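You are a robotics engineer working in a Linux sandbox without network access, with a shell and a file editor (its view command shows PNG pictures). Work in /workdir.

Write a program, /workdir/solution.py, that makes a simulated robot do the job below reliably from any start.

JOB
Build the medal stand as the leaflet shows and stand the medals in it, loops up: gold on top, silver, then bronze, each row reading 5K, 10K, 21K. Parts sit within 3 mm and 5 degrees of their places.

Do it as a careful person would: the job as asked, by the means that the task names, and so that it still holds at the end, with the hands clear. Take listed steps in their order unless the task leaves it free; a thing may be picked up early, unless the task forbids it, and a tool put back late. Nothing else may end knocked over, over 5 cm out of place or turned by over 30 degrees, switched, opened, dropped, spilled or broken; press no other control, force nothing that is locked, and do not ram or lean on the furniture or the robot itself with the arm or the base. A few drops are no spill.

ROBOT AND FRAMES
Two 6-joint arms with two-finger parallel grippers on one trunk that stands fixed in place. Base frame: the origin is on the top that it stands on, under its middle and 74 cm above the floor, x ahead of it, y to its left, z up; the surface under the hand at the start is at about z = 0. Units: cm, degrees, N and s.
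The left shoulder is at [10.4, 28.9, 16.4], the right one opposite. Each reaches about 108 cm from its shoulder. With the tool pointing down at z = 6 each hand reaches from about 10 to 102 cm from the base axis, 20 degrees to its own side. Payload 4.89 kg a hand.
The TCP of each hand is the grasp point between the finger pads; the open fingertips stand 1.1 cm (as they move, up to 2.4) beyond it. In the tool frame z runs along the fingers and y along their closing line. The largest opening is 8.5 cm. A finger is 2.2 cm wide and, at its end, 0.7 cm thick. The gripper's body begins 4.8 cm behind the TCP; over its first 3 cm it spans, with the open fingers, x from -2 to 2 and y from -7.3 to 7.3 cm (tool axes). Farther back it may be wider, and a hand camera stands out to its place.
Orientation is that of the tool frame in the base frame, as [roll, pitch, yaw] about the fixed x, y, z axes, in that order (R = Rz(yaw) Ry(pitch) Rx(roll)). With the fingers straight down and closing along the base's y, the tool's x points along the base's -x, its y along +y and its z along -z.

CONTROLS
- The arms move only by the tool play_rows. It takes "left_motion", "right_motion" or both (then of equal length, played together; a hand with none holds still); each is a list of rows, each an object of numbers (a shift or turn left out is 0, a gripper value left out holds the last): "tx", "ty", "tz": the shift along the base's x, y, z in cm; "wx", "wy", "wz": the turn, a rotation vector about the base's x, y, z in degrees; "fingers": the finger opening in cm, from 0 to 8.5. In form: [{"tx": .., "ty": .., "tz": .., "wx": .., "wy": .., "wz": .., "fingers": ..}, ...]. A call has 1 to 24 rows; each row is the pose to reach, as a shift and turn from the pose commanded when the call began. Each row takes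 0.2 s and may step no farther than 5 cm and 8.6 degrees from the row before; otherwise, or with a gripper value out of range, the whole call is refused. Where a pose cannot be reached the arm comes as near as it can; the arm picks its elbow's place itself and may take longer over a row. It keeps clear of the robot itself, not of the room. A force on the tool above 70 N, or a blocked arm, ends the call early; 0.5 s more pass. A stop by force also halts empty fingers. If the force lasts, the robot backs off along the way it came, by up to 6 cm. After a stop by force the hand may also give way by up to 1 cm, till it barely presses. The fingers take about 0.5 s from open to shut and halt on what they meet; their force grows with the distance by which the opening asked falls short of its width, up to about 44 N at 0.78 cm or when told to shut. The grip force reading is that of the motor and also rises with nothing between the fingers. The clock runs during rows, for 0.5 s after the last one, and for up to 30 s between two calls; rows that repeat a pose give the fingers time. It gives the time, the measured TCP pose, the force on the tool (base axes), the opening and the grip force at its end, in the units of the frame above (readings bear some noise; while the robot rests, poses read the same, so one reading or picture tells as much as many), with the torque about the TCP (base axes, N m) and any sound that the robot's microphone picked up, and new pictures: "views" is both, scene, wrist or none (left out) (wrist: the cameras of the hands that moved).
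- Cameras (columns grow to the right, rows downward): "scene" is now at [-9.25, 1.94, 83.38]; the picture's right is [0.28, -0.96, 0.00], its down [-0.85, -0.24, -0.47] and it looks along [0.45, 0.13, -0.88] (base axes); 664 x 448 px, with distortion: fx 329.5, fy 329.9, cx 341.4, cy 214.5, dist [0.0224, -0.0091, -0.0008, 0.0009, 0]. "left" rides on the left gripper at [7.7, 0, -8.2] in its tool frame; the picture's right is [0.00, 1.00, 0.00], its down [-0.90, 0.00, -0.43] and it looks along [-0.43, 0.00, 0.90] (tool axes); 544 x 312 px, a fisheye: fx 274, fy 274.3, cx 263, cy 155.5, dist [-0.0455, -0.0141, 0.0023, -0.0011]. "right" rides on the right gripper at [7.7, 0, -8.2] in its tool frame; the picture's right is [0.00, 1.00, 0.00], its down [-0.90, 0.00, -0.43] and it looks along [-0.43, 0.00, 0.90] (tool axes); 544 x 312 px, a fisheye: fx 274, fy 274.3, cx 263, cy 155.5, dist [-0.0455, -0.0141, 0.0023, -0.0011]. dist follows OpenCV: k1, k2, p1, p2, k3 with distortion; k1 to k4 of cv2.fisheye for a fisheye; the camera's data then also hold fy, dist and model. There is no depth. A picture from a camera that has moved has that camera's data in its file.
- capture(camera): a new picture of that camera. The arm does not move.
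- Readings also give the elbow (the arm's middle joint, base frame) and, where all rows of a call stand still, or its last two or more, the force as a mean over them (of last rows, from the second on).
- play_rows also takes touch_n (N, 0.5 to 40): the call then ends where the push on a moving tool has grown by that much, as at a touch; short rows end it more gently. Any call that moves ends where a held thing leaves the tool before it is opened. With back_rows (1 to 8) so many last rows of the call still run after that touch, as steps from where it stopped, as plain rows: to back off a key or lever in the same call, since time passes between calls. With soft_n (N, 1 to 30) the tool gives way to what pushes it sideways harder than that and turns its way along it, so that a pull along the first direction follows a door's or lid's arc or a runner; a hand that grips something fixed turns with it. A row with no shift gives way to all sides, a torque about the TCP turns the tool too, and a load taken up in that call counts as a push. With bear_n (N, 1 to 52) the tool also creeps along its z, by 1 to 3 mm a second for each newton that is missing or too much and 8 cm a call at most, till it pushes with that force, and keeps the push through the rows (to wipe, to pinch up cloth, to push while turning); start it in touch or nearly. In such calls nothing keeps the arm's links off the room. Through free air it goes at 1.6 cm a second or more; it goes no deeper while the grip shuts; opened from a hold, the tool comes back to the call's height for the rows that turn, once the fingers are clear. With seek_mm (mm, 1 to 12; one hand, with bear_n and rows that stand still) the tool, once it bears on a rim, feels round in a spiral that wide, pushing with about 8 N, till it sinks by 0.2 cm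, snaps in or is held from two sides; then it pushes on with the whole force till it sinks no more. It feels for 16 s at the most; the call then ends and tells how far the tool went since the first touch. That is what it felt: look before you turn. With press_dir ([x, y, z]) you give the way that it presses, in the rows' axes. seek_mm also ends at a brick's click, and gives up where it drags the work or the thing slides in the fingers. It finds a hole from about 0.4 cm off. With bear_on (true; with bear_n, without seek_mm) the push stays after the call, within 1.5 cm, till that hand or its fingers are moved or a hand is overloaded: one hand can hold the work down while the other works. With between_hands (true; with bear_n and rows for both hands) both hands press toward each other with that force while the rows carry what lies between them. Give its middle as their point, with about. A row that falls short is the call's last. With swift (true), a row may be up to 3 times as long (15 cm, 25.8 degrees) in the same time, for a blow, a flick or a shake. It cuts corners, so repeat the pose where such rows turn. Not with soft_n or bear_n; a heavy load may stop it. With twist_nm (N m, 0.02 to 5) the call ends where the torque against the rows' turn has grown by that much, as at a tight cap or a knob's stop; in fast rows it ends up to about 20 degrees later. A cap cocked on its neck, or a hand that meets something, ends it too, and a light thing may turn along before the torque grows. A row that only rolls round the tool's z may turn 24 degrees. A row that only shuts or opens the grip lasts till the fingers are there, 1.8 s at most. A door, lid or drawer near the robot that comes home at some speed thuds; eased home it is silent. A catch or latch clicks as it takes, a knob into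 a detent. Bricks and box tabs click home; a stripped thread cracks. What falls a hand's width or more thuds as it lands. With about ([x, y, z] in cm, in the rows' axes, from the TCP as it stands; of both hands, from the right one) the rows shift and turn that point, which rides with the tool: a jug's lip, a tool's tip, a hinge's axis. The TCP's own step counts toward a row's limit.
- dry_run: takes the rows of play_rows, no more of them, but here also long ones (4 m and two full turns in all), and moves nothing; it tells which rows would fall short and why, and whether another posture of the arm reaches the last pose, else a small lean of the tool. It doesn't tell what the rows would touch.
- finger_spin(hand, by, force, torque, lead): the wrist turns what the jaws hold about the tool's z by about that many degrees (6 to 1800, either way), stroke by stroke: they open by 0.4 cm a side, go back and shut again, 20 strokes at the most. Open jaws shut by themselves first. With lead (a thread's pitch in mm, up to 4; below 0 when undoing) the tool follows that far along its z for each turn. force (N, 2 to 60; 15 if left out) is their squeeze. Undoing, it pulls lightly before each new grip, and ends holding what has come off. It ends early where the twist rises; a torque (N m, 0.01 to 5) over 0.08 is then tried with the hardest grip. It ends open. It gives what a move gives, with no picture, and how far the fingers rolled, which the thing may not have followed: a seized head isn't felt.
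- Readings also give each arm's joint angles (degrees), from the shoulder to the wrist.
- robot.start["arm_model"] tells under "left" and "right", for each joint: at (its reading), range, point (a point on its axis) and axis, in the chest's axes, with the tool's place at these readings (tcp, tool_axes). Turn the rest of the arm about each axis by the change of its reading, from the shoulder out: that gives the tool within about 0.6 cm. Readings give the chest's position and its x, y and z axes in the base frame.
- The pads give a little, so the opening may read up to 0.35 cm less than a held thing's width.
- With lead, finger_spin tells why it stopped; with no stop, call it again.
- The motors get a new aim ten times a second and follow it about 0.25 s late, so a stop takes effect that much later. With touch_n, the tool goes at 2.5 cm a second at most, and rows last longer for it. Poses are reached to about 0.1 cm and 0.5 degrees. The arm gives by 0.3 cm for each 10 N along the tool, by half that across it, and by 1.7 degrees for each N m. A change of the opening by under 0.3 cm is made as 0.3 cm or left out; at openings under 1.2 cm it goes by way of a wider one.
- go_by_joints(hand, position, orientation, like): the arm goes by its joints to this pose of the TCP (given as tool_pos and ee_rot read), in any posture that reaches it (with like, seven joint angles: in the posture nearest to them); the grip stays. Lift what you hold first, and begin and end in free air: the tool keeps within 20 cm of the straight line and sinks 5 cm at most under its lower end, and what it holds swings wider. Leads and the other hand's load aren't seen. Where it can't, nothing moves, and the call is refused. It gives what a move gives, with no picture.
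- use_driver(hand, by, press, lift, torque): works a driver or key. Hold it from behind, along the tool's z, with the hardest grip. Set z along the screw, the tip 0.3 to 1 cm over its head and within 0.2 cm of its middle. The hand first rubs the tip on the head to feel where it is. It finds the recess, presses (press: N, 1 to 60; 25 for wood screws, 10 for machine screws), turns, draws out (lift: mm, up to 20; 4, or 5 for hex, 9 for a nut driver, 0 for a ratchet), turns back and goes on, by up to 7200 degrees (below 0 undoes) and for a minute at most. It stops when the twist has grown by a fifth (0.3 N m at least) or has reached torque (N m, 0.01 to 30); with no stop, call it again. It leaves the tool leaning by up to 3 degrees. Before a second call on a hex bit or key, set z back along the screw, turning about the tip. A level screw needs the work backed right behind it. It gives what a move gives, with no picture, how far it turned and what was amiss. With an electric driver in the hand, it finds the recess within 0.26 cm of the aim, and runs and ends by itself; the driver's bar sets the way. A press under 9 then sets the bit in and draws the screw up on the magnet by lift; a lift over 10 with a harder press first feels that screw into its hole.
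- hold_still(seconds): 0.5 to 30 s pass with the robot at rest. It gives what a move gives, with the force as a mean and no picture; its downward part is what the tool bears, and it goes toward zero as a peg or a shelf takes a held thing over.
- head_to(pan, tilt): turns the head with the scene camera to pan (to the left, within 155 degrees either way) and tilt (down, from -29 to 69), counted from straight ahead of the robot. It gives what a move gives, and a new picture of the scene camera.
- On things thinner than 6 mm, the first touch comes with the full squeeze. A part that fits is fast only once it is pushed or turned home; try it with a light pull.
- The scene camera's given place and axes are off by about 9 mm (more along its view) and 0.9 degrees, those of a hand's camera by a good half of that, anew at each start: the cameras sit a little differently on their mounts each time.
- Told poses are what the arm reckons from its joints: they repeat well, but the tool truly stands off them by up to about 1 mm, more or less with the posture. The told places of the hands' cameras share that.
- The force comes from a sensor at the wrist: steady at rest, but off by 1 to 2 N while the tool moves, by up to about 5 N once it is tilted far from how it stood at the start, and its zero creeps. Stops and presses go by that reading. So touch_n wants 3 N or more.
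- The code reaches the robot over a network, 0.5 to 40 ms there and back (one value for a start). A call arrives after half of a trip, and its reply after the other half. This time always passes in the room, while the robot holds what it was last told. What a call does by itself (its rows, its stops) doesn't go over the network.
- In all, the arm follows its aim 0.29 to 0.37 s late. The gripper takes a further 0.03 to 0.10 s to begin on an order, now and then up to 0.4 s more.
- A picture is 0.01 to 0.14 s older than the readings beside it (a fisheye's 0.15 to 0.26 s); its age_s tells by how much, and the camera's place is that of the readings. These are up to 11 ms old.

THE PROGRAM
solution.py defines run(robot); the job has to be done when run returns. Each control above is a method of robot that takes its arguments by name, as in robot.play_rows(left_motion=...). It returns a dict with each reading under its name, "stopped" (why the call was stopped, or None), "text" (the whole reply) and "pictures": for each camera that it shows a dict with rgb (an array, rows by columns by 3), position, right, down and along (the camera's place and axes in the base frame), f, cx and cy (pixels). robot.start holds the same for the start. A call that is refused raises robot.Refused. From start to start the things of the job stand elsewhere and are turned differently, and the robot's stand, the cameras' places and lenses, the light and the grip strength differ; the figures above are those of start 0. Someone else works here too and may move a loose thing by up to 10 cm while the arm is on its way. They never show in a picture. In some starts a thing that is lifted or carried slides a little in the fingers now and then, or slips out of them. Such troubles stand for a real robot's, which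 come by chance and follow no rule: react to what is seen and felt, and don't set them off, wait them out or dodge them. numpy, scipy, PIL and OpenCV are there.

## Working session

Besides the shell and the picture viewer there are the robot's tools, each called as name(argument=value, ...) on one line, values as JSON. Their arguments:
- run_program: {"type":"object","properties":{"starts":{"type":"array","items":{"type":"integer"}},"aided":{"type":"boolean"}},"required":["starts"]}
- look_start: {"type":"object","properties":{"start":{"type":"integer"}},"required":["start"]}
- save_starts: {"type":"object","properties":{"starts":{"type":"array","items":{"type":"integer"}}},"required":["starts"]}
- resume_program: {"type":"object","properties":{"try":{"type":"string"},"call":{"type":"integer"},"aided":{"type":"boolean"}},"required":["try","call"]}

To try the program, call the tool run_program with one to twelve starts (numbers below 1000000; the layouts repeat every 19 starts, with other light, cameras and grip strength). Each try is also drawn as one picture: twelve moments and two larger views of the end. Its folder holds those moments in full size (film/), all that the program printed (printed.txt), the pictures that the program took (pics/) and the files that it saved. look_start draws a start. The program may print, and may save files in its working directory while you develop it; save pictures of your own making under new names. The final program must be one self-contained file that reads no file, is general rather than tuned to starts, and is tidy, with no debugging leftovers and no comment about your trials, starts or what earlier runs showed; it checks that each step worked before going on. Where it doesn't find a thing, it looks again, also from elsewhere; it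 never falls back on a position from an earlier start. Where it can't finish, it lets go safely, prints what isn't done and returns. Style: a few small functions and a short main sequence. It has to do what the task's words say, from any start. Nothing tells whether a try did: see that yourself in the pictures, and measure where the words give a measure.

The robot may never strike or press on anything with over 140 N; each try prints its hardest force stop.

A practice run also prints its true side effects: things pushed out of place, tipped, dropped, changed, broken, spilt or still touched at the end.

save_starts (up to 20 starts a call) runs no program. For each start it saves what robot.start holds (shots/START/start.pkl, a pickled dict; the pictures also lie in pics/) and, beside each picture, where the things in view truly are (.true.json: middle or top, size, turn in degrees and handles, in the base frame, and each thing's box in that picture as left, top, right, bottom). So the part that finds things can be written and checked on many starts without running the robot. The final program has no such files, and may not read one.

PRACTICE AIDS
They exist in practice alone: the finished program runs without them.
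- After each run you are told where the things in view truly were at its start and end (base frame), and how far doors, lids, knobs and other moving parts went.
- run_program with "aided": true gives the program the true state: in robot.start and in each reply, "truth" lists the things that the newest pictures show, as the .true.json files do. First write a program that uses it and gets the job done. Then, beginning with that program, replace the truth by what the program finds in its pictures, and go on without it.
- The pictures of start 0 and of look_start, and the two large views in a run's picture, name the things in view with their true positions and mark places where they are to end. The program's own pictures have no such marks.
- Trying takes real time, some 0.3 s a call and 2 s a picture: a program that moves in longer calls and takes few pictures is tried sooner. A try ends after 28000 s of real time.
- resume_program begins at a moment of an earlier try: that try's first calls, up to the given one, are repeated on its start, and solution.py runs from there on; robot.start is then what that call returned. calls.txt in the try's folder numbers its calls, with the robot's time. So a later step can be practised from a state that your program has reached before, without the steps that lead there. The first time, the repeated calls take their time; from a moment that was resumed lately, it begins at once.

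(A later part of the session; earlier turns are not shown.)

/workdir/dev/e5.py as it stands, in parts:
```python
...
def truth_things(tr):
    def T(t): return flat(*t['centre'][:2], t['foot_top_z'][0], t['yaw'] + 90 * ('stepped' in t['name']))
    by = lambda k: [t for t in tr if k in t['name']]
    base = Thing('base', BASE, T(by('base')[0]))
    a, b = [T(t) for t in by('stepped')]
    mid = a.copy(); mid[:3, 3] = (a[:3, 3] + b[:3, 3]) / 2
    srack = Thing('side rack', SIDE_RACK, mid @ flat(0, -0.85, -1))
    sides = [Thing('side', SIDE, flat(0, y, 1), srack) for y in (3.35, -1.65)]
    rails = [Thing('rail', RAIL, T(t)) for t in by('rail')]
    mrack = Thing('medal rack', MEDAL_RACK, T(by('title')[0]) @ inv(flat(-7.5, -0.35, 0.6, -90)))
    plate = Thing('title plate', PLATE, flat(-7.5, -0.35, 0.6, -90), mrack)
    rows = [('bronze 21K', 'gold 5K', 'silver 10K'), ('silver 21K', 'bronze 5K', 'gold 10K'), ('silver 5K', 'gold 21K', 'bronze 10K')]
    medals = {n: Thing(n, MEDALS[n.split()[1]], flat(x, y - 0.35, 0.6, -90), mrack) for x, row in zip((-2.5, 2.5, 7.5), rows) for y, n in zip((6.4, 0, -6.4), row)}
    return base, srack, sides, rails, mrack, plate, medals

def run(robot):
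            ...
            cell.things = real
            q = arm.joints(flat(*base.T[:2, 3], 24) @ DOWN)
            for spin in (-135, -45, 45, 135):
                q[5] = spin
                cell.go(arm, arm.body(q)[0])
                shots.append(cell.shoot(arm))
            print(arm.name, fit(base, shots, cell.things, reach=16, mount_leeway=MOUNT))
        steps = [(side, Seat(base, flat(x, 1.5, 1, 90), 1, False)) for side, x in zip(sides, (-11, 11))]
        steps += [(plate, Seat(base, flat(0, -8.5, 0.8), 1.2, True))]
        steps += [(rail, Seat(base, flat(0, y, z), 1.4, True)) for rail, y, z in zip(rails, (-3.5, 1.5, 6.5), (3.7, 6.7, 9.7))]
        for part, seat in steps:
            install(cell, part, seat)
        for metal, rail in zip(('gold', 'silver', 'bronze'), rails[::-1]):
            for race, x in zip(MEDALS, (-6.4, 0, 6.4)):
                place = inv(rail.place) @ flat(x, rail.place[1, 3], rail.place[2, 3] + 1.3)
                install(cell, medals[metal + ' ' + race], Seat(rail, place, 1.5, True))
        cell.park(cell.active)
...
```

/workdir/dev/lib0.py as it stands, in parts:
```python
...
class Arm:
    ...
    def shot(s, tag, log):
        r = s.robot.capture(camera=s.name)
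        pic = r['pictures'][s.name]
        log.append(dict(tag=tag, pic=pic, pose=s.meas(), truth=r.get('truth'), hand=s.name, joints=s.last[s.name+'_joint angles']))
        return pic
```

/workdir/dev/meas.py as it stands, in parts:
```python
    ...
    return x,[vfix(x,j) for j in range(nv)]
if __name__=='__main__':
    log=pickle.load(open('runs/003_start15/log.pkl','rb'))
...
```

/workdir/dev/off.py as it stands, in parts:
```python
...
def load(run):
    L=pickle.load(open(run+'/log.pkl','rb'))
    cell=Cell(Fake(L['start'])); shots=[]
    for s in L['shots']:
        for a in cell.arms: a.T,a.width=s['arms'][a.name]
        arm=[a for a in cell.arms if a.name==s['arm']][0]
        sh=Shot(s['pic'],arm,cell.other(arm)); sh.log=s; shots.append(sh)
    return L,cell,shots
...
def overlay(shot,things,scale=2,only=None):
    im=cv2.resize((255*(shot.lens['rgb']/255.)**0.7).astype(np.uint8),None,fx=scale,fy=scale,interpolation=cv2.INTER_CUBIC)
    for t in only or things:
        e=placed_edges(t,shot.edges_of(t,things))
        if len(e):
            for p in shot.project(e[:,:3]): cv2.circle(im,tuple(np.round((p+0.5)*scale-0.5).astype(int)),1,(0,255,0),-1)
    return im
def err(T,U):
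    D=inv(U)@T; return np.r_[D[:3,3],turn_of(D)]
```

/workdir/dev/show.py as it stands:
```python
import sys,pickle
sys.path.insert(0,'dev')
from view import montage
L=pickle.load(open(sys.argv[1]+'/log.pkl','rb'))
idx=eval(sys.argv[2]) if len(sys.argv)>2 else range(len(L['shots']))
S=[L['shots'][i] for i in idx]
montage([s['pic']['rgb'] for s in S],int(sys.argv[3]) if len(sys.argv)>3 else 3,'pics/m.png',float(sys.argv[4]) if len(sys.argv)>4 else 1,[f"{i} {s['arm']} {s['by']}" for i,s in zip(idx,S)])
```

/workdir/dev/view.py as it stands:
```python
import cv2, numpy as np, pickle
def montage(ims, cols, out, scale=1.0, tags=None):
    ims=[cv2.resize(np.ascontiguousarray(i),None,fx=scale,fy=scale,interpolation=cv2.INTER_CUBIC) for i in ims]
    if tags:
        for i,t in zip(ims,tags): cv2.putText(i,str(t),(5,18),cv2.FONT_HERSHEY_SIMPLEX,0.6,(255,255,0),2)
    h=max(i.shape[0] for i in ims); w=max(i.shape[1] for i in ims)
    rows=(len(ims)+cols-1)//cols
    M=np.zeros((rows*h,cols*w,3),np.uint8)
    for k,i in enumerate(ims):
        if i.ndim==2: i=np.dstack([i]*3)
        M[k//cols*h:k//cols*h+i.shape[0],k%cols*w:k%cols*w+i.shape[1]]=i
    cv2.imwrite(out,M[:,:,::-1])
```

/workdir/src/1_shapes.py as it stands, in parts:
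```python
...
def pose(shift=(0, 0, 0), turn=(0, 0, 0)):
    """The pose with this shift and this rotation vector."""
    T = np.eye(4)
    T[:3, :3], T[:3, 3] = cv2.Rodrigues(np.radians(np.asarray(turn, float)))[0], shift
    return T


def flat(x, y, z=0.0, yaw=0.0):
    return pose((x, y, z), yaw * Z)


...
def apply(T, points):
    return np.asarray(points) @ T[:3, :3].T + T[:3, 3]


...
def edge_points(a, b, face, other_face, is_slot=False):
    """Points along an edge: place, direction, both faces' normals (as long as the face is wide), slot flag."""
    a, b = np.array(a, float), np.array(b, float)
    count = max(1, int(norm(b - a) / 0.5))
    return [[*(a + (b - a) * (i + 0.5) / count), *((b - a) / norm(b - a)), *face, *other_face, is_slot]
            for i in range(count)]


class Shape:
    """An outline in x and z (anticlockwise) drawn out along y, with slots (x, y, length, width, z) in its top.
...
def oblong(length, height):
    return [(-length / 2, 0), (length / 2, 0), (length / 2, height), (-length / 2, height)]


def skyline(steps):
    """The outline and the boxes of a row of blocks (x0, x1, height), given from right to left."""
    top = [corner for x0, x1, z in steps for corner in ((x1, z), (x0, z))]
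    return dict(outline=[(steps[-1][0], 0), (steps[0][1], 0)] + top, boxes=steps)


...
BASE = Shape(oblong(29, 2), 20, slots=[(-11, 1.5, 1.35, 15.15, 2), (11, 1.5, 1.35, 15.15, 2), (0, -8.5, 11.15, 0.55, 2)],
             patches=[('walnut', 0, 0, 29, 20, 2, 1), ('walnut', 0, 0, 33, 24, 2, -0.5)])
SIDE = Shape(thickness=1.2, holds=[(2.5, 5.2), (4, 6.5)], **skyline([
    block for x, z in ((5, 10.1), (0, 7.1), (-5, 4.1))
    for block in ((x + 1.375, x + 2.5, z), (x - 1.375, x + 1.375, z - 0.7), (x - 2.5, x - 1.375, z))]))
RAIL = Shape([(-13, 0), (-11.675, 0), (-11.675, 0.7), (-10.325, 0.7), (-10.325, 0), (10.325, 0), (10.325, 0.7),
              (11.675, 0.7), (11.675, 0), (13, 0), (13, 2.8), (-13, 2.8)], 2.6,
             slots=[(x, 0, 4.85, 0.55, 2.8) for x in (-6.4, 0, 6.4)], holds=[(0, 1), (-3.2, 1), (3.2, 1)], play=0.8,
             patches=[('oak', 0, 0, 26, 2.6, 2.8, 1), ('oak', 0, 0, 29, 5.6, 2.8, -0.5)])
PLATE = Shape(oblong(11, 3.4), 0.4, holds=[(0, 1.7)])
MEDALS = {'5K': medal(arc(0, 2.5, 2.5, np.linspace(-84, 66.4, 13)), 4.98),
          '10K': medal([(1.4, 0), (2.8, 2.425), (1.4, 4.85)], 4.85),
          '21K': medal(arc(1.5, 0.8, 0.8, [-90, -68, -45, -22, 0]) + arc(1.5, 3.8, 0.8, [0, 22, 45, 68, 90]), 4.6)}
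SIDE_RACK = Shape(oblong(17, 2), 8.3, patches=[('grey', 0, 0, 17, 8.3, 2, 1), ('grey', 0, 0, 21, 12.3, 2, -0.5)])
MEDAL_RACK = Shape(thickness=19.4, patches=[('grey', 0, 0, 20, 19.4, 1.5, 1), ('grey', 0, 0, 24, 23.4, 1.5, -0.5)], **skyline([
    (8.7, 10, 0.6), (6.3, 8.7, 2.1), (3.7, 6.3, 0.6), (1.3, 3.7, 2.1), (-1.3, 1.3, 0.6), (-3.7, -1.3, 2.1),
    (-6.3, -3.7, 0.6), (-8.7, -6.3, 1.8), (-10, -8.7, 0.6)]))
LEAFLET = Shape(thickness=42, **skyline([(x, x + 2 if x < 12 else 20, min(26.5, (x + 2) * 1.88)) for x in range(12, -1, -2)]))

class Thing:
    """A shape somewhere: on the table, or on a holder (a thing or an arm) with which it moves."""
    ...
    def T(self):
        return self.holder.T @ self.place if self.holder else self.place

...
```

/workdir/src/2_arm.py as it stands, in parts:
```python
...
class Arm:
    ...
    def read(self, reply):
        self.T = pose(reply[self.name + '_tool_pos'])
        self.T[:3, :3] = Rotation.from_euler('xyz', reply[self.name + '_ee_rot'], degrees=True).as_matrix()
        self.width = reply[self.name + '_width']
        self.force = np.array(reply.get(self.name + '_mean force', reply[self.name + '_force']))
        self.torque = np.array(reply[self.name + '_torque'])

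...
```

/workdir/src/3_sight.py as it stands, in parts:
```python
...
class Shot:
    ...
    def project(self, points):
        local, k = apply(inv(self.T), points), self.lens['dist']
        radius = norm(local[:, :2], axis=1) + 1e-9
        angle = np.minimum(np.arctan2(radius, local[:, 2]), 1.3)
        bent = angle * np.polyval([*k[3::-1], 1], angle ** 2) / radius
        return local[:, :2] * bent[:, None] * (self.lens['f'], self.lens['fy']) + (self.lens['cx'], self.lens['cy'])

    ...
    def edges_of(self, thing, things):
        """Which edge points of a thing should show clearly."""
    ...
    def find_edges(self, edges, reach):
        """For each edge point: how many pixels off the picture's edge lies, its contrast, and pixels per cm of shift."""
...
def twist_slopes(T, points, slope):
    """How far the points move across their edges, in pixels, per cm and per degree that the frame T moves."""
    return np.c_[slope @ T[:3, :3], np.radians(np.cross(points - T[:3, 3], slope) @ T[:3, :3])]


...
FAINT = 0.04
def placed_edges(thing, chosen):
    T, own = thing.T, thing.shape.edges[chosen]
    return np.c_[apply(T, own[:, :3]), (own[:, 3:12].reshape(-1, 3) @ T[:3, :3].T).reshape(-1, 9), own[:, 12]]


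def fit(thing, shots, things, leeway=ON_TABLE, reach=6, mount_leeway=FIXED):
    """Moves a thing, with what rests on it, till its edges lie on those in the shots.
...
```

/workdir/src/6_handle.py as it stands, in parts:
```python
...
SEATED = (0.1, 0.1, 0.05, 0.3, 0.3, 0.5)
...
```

```bash
cd /workdir; head -62 runs/007_start3/printed.txt; python dev/show.py runs/007_start3 "[14,15,16,20,21,23,24,25,32,33,34,54,56,57,58]" 3 0.9
```

```text
right 0.9714751426242869
left 0.9750889679715302
side 54
  left [ 0. -0.  0.] 0
 look side [0.75 0.56]
 take None 1.21 [0.38 0.28 0.27]
 look base [0.96]
 put 0 0 True [-0.01 -0.06  1.02] [-0.4 -0.4  0.3] [ 0.03  0.16 -0.01] 1.21
 put 0 1 True [0.02 0.1  1.08] [ 0.2 -0.2  0.4] [0.   0.09 0.01] 1.21
 put 0 -1 True [ 0.04 -0.11  0.1 ] [0.6 0.  0.3] [0.02 0.12 0.03] 1.21
 look side [0.92 0.61]
side 52
  left [ 0. -0.  0.] 0
 look side [0.66 0.44]
 take None 1.21 [0.52 0.33 0.61]
 look base [0.93]
 put 0 0 True [ 0.07 -0.1   1.05] [0.5 0.  0.6] [-0.02  0.06  0.03] 1.21
 put 0 1 True [ 0.05 -0.01  1.01] [0.6 0.  0. ] [-0.01  0.05  0.01] 1.21
 put 0 -1 True [ 0.06 -0.18  1.04] [ 0.5 -0.1  0.4] [0.07 0.09 0.01] 1.21
 put 1 0 True [ 0.14 -0.03  1.  ] [ 0.3  0.1 -0.3] [-0.01  0.04 -0.01] 1.21
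 put -1 0 True [-0.05 -0.02  1.05] [ 0.7 -0.1  0.4] [-0.01  0.1   0.02] 1.21
 put 1 1 True [0.03 0.03 1.08] [0.6 0.3 0.3] [-0.04  0.13  0.01] 1.21
 put -1 -1 True [-0.19 -0.06  0.89] [0.8 0.3 0.2] [0.05 0.09 0.  ] 1.21
 put 1 -1 True [ 0.12 -0.15  1.08] [ 0.6  0.4 -0.1] [-0.07  0.1  -0.01] 1.21
 put -1 1 True [-0.11  0.15  1.1 ] [0.6 0.6 0.5] [-0.09  0.08  0.02] 1.21
 look side [0.88 0.38]
title plate 16
  left [  0. -24.   0.] 0
 look title plate [0.32 0.5 ]
 take None 0.4 [ 0.96  1.11 -0.48]
 look base [0.8]
 put 0 0 True [0.01 0.05 0.2 ] [0.2 0.4 1. ] [0.   0.04 0.05] 0.4
 look title plate [0.82 0.  ]
rail 66
  left [  0.  -0. 180.] 0
 look rail [0.6]
 take None 2.59 [ 0.47 -0.47  0.21]
 look base [0.8]
 put 0 0 True [-0.02  0.03 -0.07] [0.6 0.  0.2] [-0.04 -0.09  0.01] 2.59
 look rail [0.7  0.75]
rail 92
  left [ 0. -0.  0.] 0
 look rail [0.6]
 take None 2.59 [0.08 0.79 0.35]
 look base [0.85]
 put 0 0 True [ 0.04 -0.04 -0.08] [0.5 0.1 0.7] [0.   0.11 0.01] 2.59
 look rail [0.84 0.75]
rail 124
  left [ 0. -0.  0.] 0
 look rail [0.6]
 take None 2.59 [0.27 0.33 0.61]
 look base [0.85]
 put 0 0 True [ 0.04 -0.01 -0.08] [ 0.4  0.1 -0.2] [-0.01  0.1   0.  ] 2.59
 look rail [0.88 0.73]
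gold 5K 24
  left [ 0. -0.  0.] 0
 look gold 5K [0.64 0.69]
 take None 0.4 [0.34 0.22 0.22]
 look rail [0.93 0.33]
 put 0 0 True [-0.   -0.03  0.03] [ 0.8 -0.7 -0.1] [0.14 0.12 0.  ] 0.4
 look gold 5K [0.9  0.69]
gold 10K 32
```

View /workdir/pics/m.png

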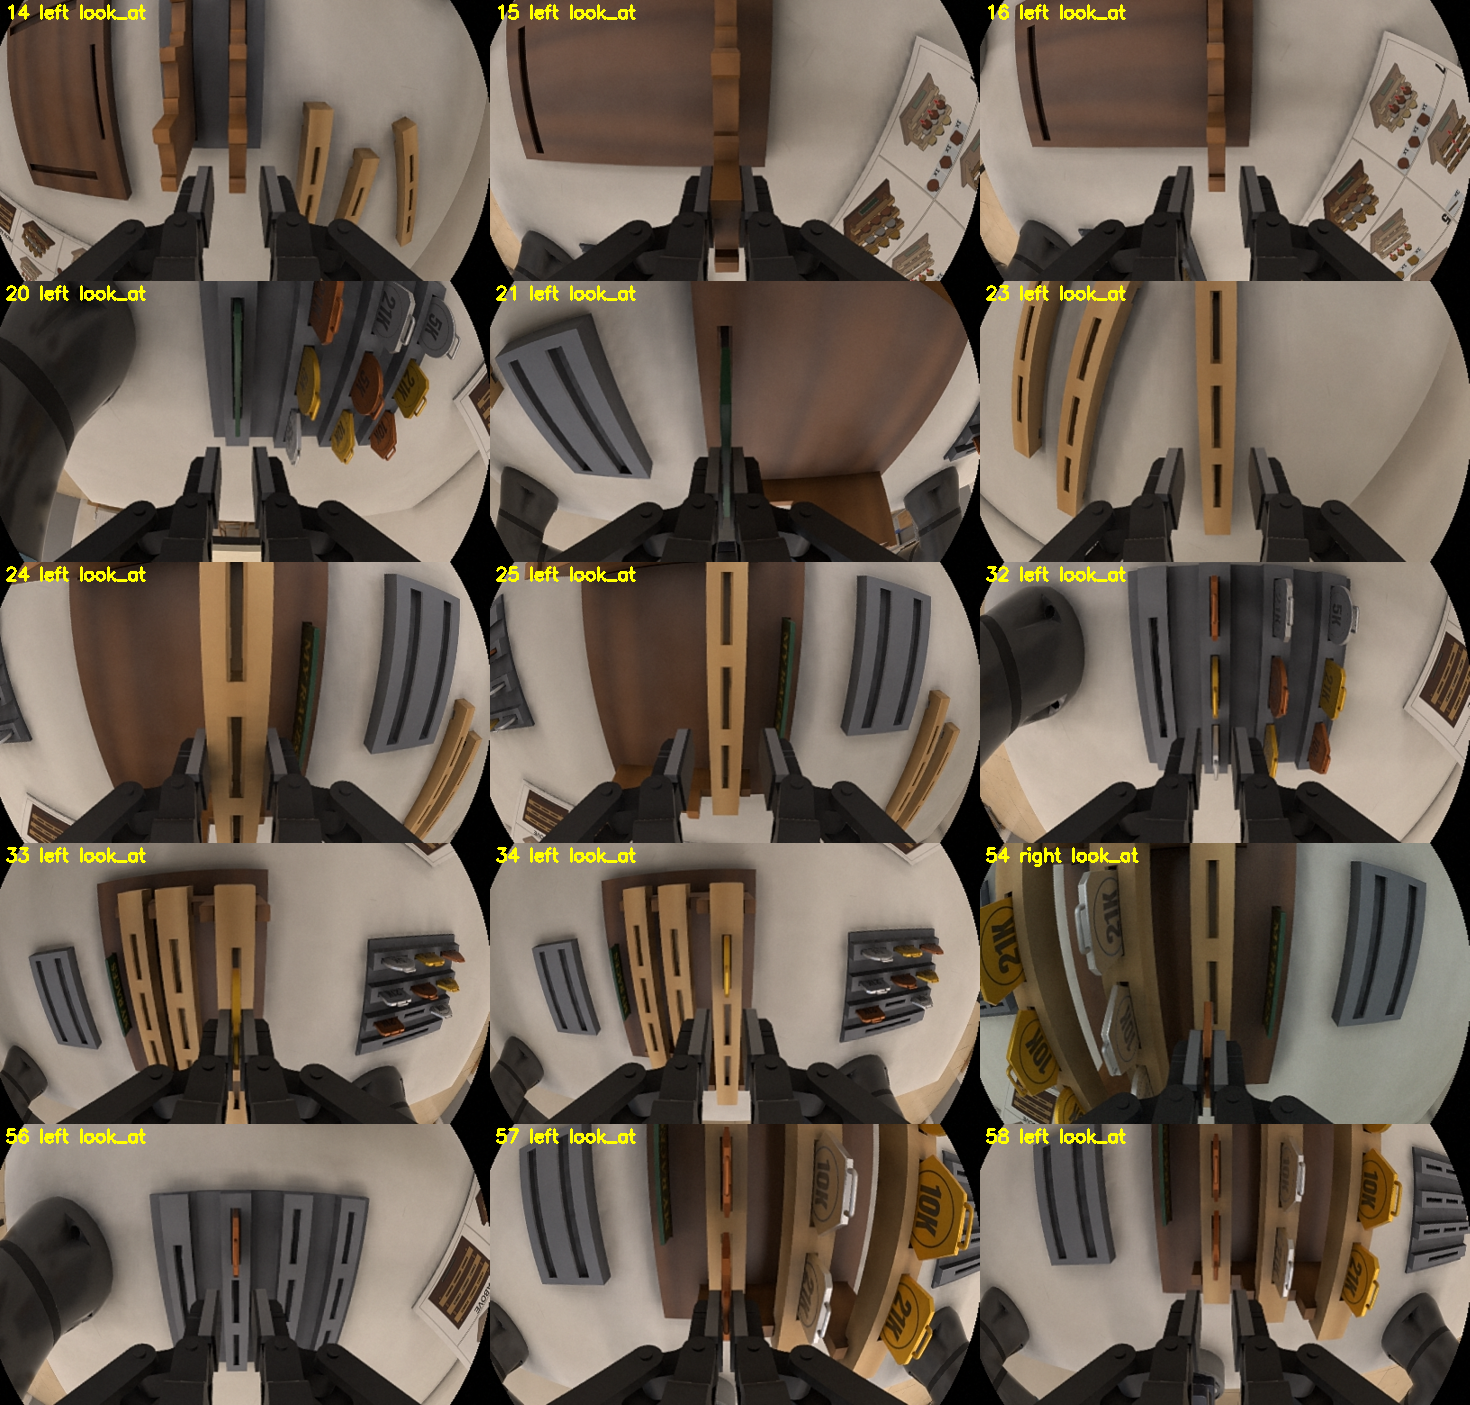

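```bash
cd /workdir && cat > dev/t2.py <<'E'
exec(open('/workdir/dev/off.py').read())
L,cell,shots=load('runs/007_start3')
for s in shots[14:]: s.arm.mount=s.log['mount']
def rect(shot,T,z,xr,yr,s=30):
    a=np.arange(xr[0]*s,xr[1]*s)/s; b=np.arange(yr[1]*s,yr[0]*s,-1)/s
    P=np.stack([*np.meshgrid(a,b),np.full((len(b),len(a)),z)],-1)
    uv=shot.project(apply(T,P.reshape(-1,3))).reshape(len(b),len(a),2).astype(np.float32)
    im=cv2.remap(shot.lens['rgb'],uv,None,cv2.INTER_CUBIC); im=(255*np.clip(im/200.,0,1)**0.65).astype(np.uint8)
    for x in range(int(xr[0]),int(xr[1])+1):
        for y in range(int(yr[0]),int(yr[1])+1):
            cv2.circle(im,(int(round((x-xr[0])*s)),int(round((yr[1]-y)*s))),1 if (x%5 or y%5) else 3,(255,0,0) if (x or y) else (0,255,0),-1)
    return im
th={n:T for n,T,h in shots[14].log['things']}
print([ (i,s.arm.name) for i,s in enumerate(shots)][32:])
montage([rect(shots[56],th['medal rack'],2.1,(-12,12),(-12,12)),rect(shots[53],th['medal rack'],2.1,(-12,12),(-12,12)),rect(shots[21],th['side rack'],2,(-12,12),(-6,6)),rect(shots[25],th['side rack'],2,(-12,12),(-6,6))],2,'pics/m.png')
im=cv2.imread('pics/m.png'); cv2.imwrite('pics/m.png',im[:1080])
E
python dev/t2.py
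```

```text
[(32, 'left'), (33, 'left'), (34, 'left'), (35, 'right'), (36, 'right'), (37, 'right'), (38, 'right'), (39, 'right'), (40, 'right'), (41, 'right'), (42, 'right'), (43, 'right'), (44, 'right'), (45, 'right'), (46, 'right'), (47, 'right'), (48, 'right'), (49, 'right'), (50, 'right'), (51, 'right'), (52, 'right'), (53, 'right'), (54, 'right'), (55, 'right'), (56, 'left'), (57, 'left'), (58, 'left')]
```

View /workdir/pics/m.png

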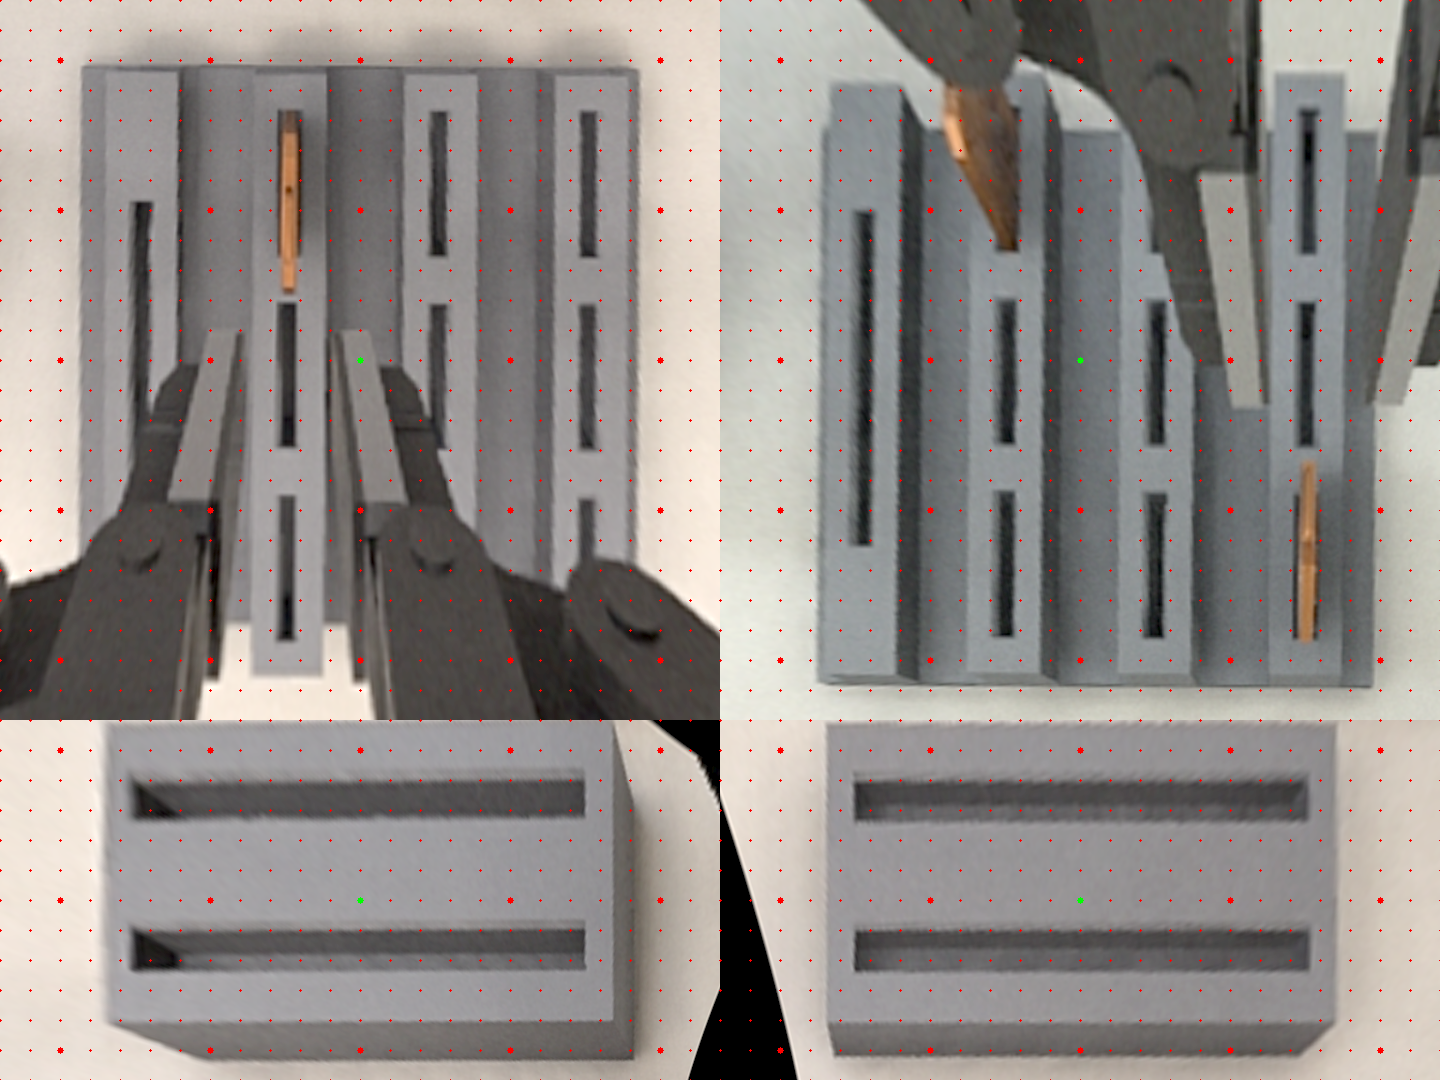

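```bash
cd /workdir && cat > dev/t3.py <<'E'
exec(open('/workdir/dev/off.py').read())
L,cell,shots=load('runs/007_start3')
for s in shots[14:]: s.arm.mount=s.log['mount']
def shp(n):
    for k,v in (('base',BASE),('side rack',SIDE_RACK),('medal rack',MEDAL_RACK),('side',SIDE),('rail',RAIL),('title',PLATE),*MEDALS.items()):
        if k in n and not (k=='5K' and '15K' in n): return v
def scene(shot,skip):
    return [Thing(n,shp(n),T) for n,T,h in shot.log['things'] if n!=skip and n!='table']
def dimfit(name,build,p0,T0,idx,free=None):
    keys=list(p0); p=np.array([p0[k] for k in keys],float)
    Ts={i:T0.copy() for i in idx}
    for it,win in enumerate((8,6,4,3,2,2,2)):
        H=np.zeros((len(p)+6*len(idx),)*2); g=np.zeros(len(H)); res=[]
        S=build(**dict(zip(keys,p)))
        dS=[]
        for k in range(len(p)):
            q=p.copy(); q[k]+=1e-4; e=build(**dict(zip(keys,q))).edges
            if len(e)!=len(S.edges): q[k]-=2e-4; e=build(**dict(zip(keys,q))).edges
            dS.append((e[:,:3]-S.edges[:,:3])/(q[k]-p[k]))
        for j,i in enumerate(idx):
            sh=shots[i]; t=Thing(name,S,Ts[i]); oth=scene(sh,name)
            pick=sh.edges_of(t,oth+[t]); e=placed_edges(t,pick)
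            if len(e)<20: H[len(p)+6*j:len(p)+6*j+6,len(p)+6*j:len(p)+6*j+6]+=np.eye(6); continue
            off,con,sl=sh.find_edges(e,win)
            J=np.zeros((len(e),len(H)))
            for k in range(len(p)): J[:,k]=(sl*(dS[k][pick]@t.T[:3,:3].T)).sum(1)
            J[:,len(p)+6*j:len(p)+6*j+6]=twist_slopes(t.T,e[:,:3],sl)
            w=(con>FAINT)*np.minimum(con/0.2,1)/(1+(off/(win/4))**2)
            H+=J.T*w@J; g+=J.T*w@off; res+=list(off[con>FAINT])
            k=slice(len(p)+6*j,len(p)+6*j+6); st=1/np.array([3,3,0.02,0.02,0.02,8])**2
            H[k,k]+=np.diag(st); g[k]-=st*err(Ts[i],T0)
        H[:len(p),:len(p)]+=np.eye(len(p))*1
        d=np.linalg.solve(H,g); p+=d[:len(p)]
        for j,i in enumerate(idx): x=d[len(p)+6*j:len(p)+6*j+6]; Ts[i]=Ts[i]@pose(x[:3],x[3:])
    print(name,{k:round(v,3) for k,v in zip(keys,p)},'med res',np.median(np.abs(res)).round(2))
    print(np.array([[i,*err(Ts[i],T0)] for i in idx]))
    return build(**dict(zip(keys,p))),Ts
th={n:T for n,T,h in shots[14].log['things']}
if __name__=='__main__':
  def srack(L,W,H,y,sl,sw): return Shape(oblong(L,H),W,slots=[(0,s*y,sl,sw,H) for s in (-1,1)])
  dimfit('side rack',srack,dict(L=17.1,W=10.1,H=2.05,y=2.5,sl=15.15,sw=1.35),th['side rack']@flat(0,0.85),[21,22,24,25,27,28,30,31,54,55,57,58])
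  def mrack(D,W,H0,H1,H2,w,sl,sw,tl,xt):
    S=Shape(thickness=W,**skyline([(7.5+w,D,H0),(7.5-w,7.5+w,H1),(2.5+w,7.5-w,H0),(2.5-w,2.5+w,H1),(-2.5+w,2.5-w,H0),(-2.5-w,-2.5+w,H1),(xt+w,-2.5-w,H0),(xt-w,xt+w,H2),(-D,xt-w,H0)]))
    ed=[]
    for x,y,l,z in [(x,y,sl,H1) for x in (-2.5,2.5,7.5) for y in (-6.4,0,6.4)]+[(xt,0,tl,H2)]:
        for s in (-1,1):
            m,al,ac=np.array([x,y,z]),X*sw/2,Y*l/2
            ed+=edge_points(m+s*ac-al,m+s*ac+al,Z,-0.01*s*Y,True)+edge_points(m+s*al-ac,m+s*al+ac,Z,-0.01*s*X,True)
    S.edges=np.r_[S.edges,ed]; return S
  S,Ts=dimfit('medal rack',mrack,dict(D=9.9,W=20.1,H0=0.6,H1=2.1,H2=1.8,w=1.2,sl=4.85,sw=0.55,tl=11.15,xt=-7.5),th['medal rack']@flat(0,-0.35),[20,32,33,34,35,38,41,44,47,50,53,56])
  montage([overlay(shots[i],scene(shots[i],'medal rack')+[t],1.4,[t]) for i in (20,47,53,56) for t in [Thing('',S,Ts[i])]],2,'pics/m.png')
E
python dev/t3.py
```

```text
side rack {'L': np.float64(17.021), 'W': np.float64(9.834), 'H': np.float64(1.977), 'y': np.float64(2.506), 'sl': np.float64(15.181), 'sw': np.float64(1.386)} med res 0.17
[[21.    -0.109  0.029  0.     0.001 -0.     0.173]
 [22.    -0.093  0.03  -0.003  0.    -0.001  0.102]
 [24.     0.003 -0.005 -0.004 -0.001 -0.     0.03 ]
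 [25.     0.047 -0.011  0.002 -0.    -0.     0.037]
 [27.    -0.026 -0.017 -0.004  0.    -0.001  0.159]
 [28.    -0.013 -0.063 -0.007  0.    -0.001  0.193]
 [30.    -0.054 -0.022 -0.004  0.    -0.001  0.16 ]
 [31.    -0.01  -0.029 -0.003  0.001 -0.001  0.112]
 [54.     0.128 -0.023  0.013  0.001 -0.002 -0.145]
 [55.     0.088 -0.022  0.01   0.001 -0.    -0.098]
 [57.    -0.035 -0.018 -0.001 -0.     0.     0.136]
 [58.    -0.006 -0.03   0.     0.    -0.     0.159]]
medal rack {'D': np.float64(10.02), 'W': np.float64(20.034), 'H0': np.float64(0.652), 'H1': np.float64(2.198), 'H2': np.float64(1.874), 'w': np.float64(1.209), 'sl': np.float64(4.851), 'sw': np.float64(0.661), 'tl': np.float64(11.354), 'xt': np.float64(-7.506)} med res 0.19
[[20.     0.109 -0.081  0.015  0.    -0.    -0.396]
 [32.     0.095 -0.136  0.009  0.001 -0.002 -0.346]
 [33.     0.139 -0.048 -0.009 -0.001 -0.003 -0.289]
 [34.     0.142 -0.02   0.001 -0.001  0.    -0.259]
 [35.     0.073 -0.124 -0.009  0.001 -0.002 -0.467]
 [38.     0.054 -0.141 -0.008  0.001  0.003 -0.476]
 [41.     0.06  -0.027  0.013 -0.001  0.003 -0.423]
 [44.     0.056 -0.171 -0.001  0.    -0.003 -0.453]
 [47.     0.036 -0.113  0.009 -0.001  0.002 -0.517]
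 [50.     0.076 -0.155 -0.011 -0.    -0.002 -0.418]
 [53.     0.055 -0.168 -0.004 -0.     0.    -0.472]
 [56.     0.105 -0.092 -0.005  0.    -0.002 -0.322]]
```

View /workdir/pics/m.png

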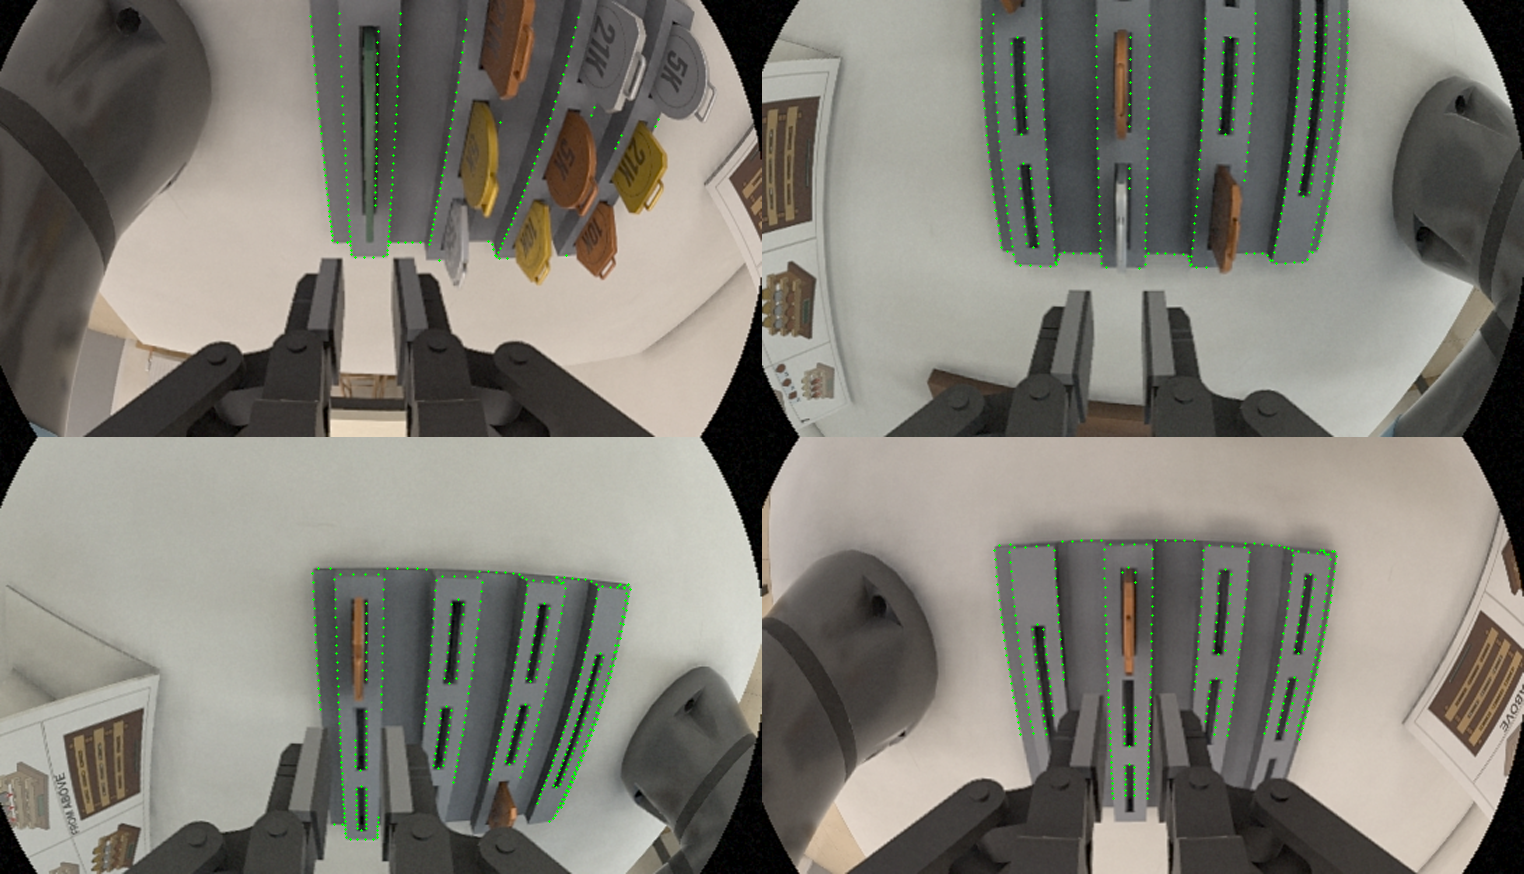

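```bash
cd /workdir && python - <<'E'
p='src/1_shapes.py'; s=open(p).read()
i=s.index('SIDE_RACK ='); j=s.index('LEAFLET =')
s=s[:i]+'''SIDE_RACK = Shape(oblong(17, 2), 9.8, slots=[(0, y, 15.2, 1.4, 2) for y in (-2.5, 2.5)],
                  patches=[('grey', 0, 0, 17, 9.8, 2, 1), ('grey', 0, 0, 21, 14, 2, -0.5)])
ROWS, COLUMNS = (-2.5, 2.5, 7.5), (-6.4, 0, 6.4)
MEDAL_RACK = Shape(thickness=20, **skyline([
    (8.7, 10, 0.6), (6.3, 8.7, 2.13), (3.7, 6.3, 0.6), (1.3, 3.7, 2.13), (-1.3, 1.3, 0.6), (-3.7, -1.3, 2.13),
    (-6.3, -3.7, 0.6), (-8.7, -6.3, 1.8), (-10, -8.7, 0.6)]),
    slots=[(-7.5, 0, 0.6, 11.2, 1.8)] + [(x, y, 0.6, 4.85, 2.13) for x in ROWS for y in COLUMNS],
    patches=[('grey', 0, 0, 20, 20, 1.5, 1), ('grey', 0, 0, 24, 24, 1.5, -0.5)])
'''+s[j:]
open(p,'w').write(s)
p='dev/e5.py'; s=open(p).read()
s=s.replace("flat(0, -0.85, -1)","flat(0, 0, -1)").replace("(3.35, -1.65)","(2.5, -2.5)").replace("-7.5, -0.35, 0.6","-7.5, 0, 0.6").replace("y - 0.35","y").replace("flat(0, -8.5, 0.8), 1.2","flat(0, -8.5, 1), 1")
open(p,'w').write(s)
E
cat >> dev/off.py <<'E'
def shp(n):
    for k,v in (('base',BASE),('side rack',SIDE_RACK),('medal rack',MEDAL_RACK),('side',SIDE),('rail',RAIL),('title',PLATE),('leaflet',LEAFLET),*MEDALS.items()):
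        if k in n: return v
E
cat > dev/t4.py <<'E'
exec(open('/workdir/dev/off.py').read())
L,cell,shots=load('runs/007_start3')
for s in shots[14:]: s.arm.mount=s.log['mount']
for a in cell.arms: print(a.name,err(a.mount,np.eye(4)))
ims=[]
for i in range(15,59,3):
    sh=shots[i]; things=[Thing(n,shp(n),T) for n,T,h in sh.log['things'] if n!='table']
    k=[j for j,(n,T,h) in enumerate([x for x in sh.log['things'] if x[0]!='table']) if h in('left','right')][0]
    t=things[k]; T0=t.T.copy()
    m=fit(t,[sh],things,(0.3,0.3,0.05,0.3,1,1),4)
    print(i,sh.arm.name,t.name,round(m,2),err(t.T,T0))
    if i in (15,18,21,24,54,57): ims.append(overlay(sh,things,2.5,[t])[:,430:930])
montage(ims,3,'pics/m.png')
print('sides in rack')
for i in (14,17):
    sh=shots[i]; lg={k:T for k,(n,T,h) in enumerate(sh.log['things'])}
    rack=Thing('r',SIDE_RACK,shots[14].log['things'][1][1]@flat(0,0.85)); sides=[Thing('s',SIDE,flat(0,y,1),rack) for y in (2.5,-2.5)][(i>14):]
    T0=sides[0].T.copy()
    m=fit(rack,[sh],[rack]+sides); print(i,m,err(sides[0].T,T0))
    m=fit(sides[0],[sh],[rack]+sides,SEATED,3); print(i,m,err(sides[0].T,T0))
    print('used',err(shots[i].log['things'][2+(i>14)][1],T0))
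    nx=shots[i+1].log; print('inhand',err(inv(nx['arms']['left'][0])@nx['things'][2+(i>14)][1],np.eye(4)))
for n,name,kw,text in L['events']:
    if shots[14].log['n']<=n<=shots[15].log['n']+5: print(n,name,[(v[1]) for k,v in kw.items() if 'motion' in k],text.split('\n')[1:4] if name=='play_rows' else '')
E
python dev/t4.py
```

```text
left [ 0.038  0.461 -0.13   0.346 -0.052  0.039]
right [ 0.4   -0.596  0.525  0.136  0.097 -0.249]
15 left side 0.5 [-0.014  0.038 -0.001  0.024 -0.25   0.114]
18 left side 0.64 [-0.028  0.031 -0.002  0.018 -0.067  0.015]
21 left title plate 0.81 [ 0.086  0.038 -0.008 -0.013 -0.146  0.149]
24 left rail 0.5 [ 0.103 -0.012  0.024 -0.001 -0.772 -0.192]
27 left rail 0.52 [-0.029  0.04   0.019  0.002  0.183  0.039]
30 left rail 0.47 [-0.093  0.049  0.012  0.007  0.72   0.212]
33 left gold 5K 0.6 [-0.027  0.061  0.001  0.019 -0.099 -0.238]
36 right gold 10K 0.0 [-0.022  0.016 -0.     0.003 -0.    -0.031]
39 right gold 21K 0.6 [-0.004  0.009 -0.    -0.005  0.001  0.029]
42 right silver 5K 0.5 [ 0.053  0.001  0.001  0.004  0.101 -0.058]
45 right silver 10K 0.25 [-0.037  0.041  0.002 -0.001  0.175 -0.012]
48 right silver 21K 0.6 [ 0.024 -0.034 -0.002 -0.035  0.089 -0.221]
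51 right bronze 5K 0.5 [-0.062  0.047 -0.002 -0.014 -0.062  0.062]
54 right bronze 10K 0.0 [-0.078 -0.036  0.003  0.001 -0.137 -0.019]
57 left bronze 21K 0.57 [-0.015  0.033  0.003 -0.016  0.069  0.019]
sides in rack
14 0.7777777777777778 [ 0.05   0.049  0.037  0.027 -0.007  0.15 ]
14 0.5555555555555556 [ 0.003  0.048  0.034  0.024 -0.102  0.133]
used [0. 0. 0. 0. 0. 0.]
inhand [   4.009    0.       9.009    0.    -180.      -0.   ]
17 0.6012658227848101 [ 0.023  0.031  0.021 -0.056 -0.015  0.146]
17 0.4444444444444444 [-0.007  0.047  0.022 -0.064 -0.08   0.068]
used [ 0.067  0.036  0.02  -0.019 -0.004  0.116]
inhand [   3.99     0.       8.971    0.    -180.      -0.   ]
58 capture [] 
59 play_rows [4] ['left_tool_pos: [32.12, 17.19, 13.02]', 'left_ee_rot: [-179.7, 0.3, -178.0]', 'left_force: [0.9, -0.3, 0.5]']
60 play_rows [3] ['left_tool_pos: [32.12, 17.18, 13.01]', 'left_ee_rot: [179.8, 0.3, -178.1]', 'left_force: [0.9, -0.3, 0.3]']
61 play_rows [3] ['left_tool_pos: [32.14, 17.21, 12.92]', 'left_ee_rot: [-179.7, -0.2, -178.0]', 'left_force: [0.6, 0.4, 0.0]']
62 play_rows [8] ['left_tool_pos: [32.11, 17.19, 10.02]', 'left_ee_rot: [179.8, 0.2, -178.0]', 'left_force: [0.7, -0.1, 0.0]']
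63 play_rows [2] ['left_tool_pos: [32.11, 17.19, 10.03]', 'left_ee_rot: [179.8, 0.2, -178.0]', 'left_force: [0.4, 0.3, 0.5]']
64 play_rows [5] ['left_tool_pos: [32.07, 17.18, 12.99]', 'left_ee_rot: [179.8, 0.2, -178.0]', 'left_force: [0.4, -0.2, -1.7]']
66 play_rows [20] ['left_tool_pos: [41.72, -12.43, 13.0]', 'left_ee_rot: [-179.9, 0.1, 90.8]', 'left_force: [0.6, 0.0, -0.7]']
67 play_rows [1] ['left_tool_pos: [41.67, -12.33, 12.99]', 'left_ee_rot: [179.7, -0.4, 90.8]', 'left_force: [0.6, -0.5, -0.9]']
68 capture [] 
69 play_rows [3] ['left_tool_pos: [41.8, -12.32, 11.35]', 'left_ee_rot: [179.8, 0.3, 90.3]', 'left_force: [0.7, -0.1, -0.5]']
70 play_rows [3] ['left_tool_pos: [41.81, -12.44, 11.32]', 'left_ee_rot: [-179.7, -0.2, 90.3]', 'left_force: [1.1, -0.1, -0.8]']
71 play_rows [3] ['left_tool_pos: [41.78, -12.35, 11.4]', 'left_ee_rot: [179.8, -0.1, 90.3]', 'left_force: [0.7, -0.5, -0.8]']
72 play_rows [19] ['left_tool_pos: [41.76, -12.35, 10.96]', 'left_ee_rot: [179.9, -0.1, 90.3]', 'left_force: [-0.4, -0.4, 0.3]']
73 play_rows [3] ['left_tool_pos: [41.98, -12.34, 11.35]', 'left_ee_rot: [179.8, -0.1, 90.3]', 'left_force: [0.1, 0.1, -1.0]']
```

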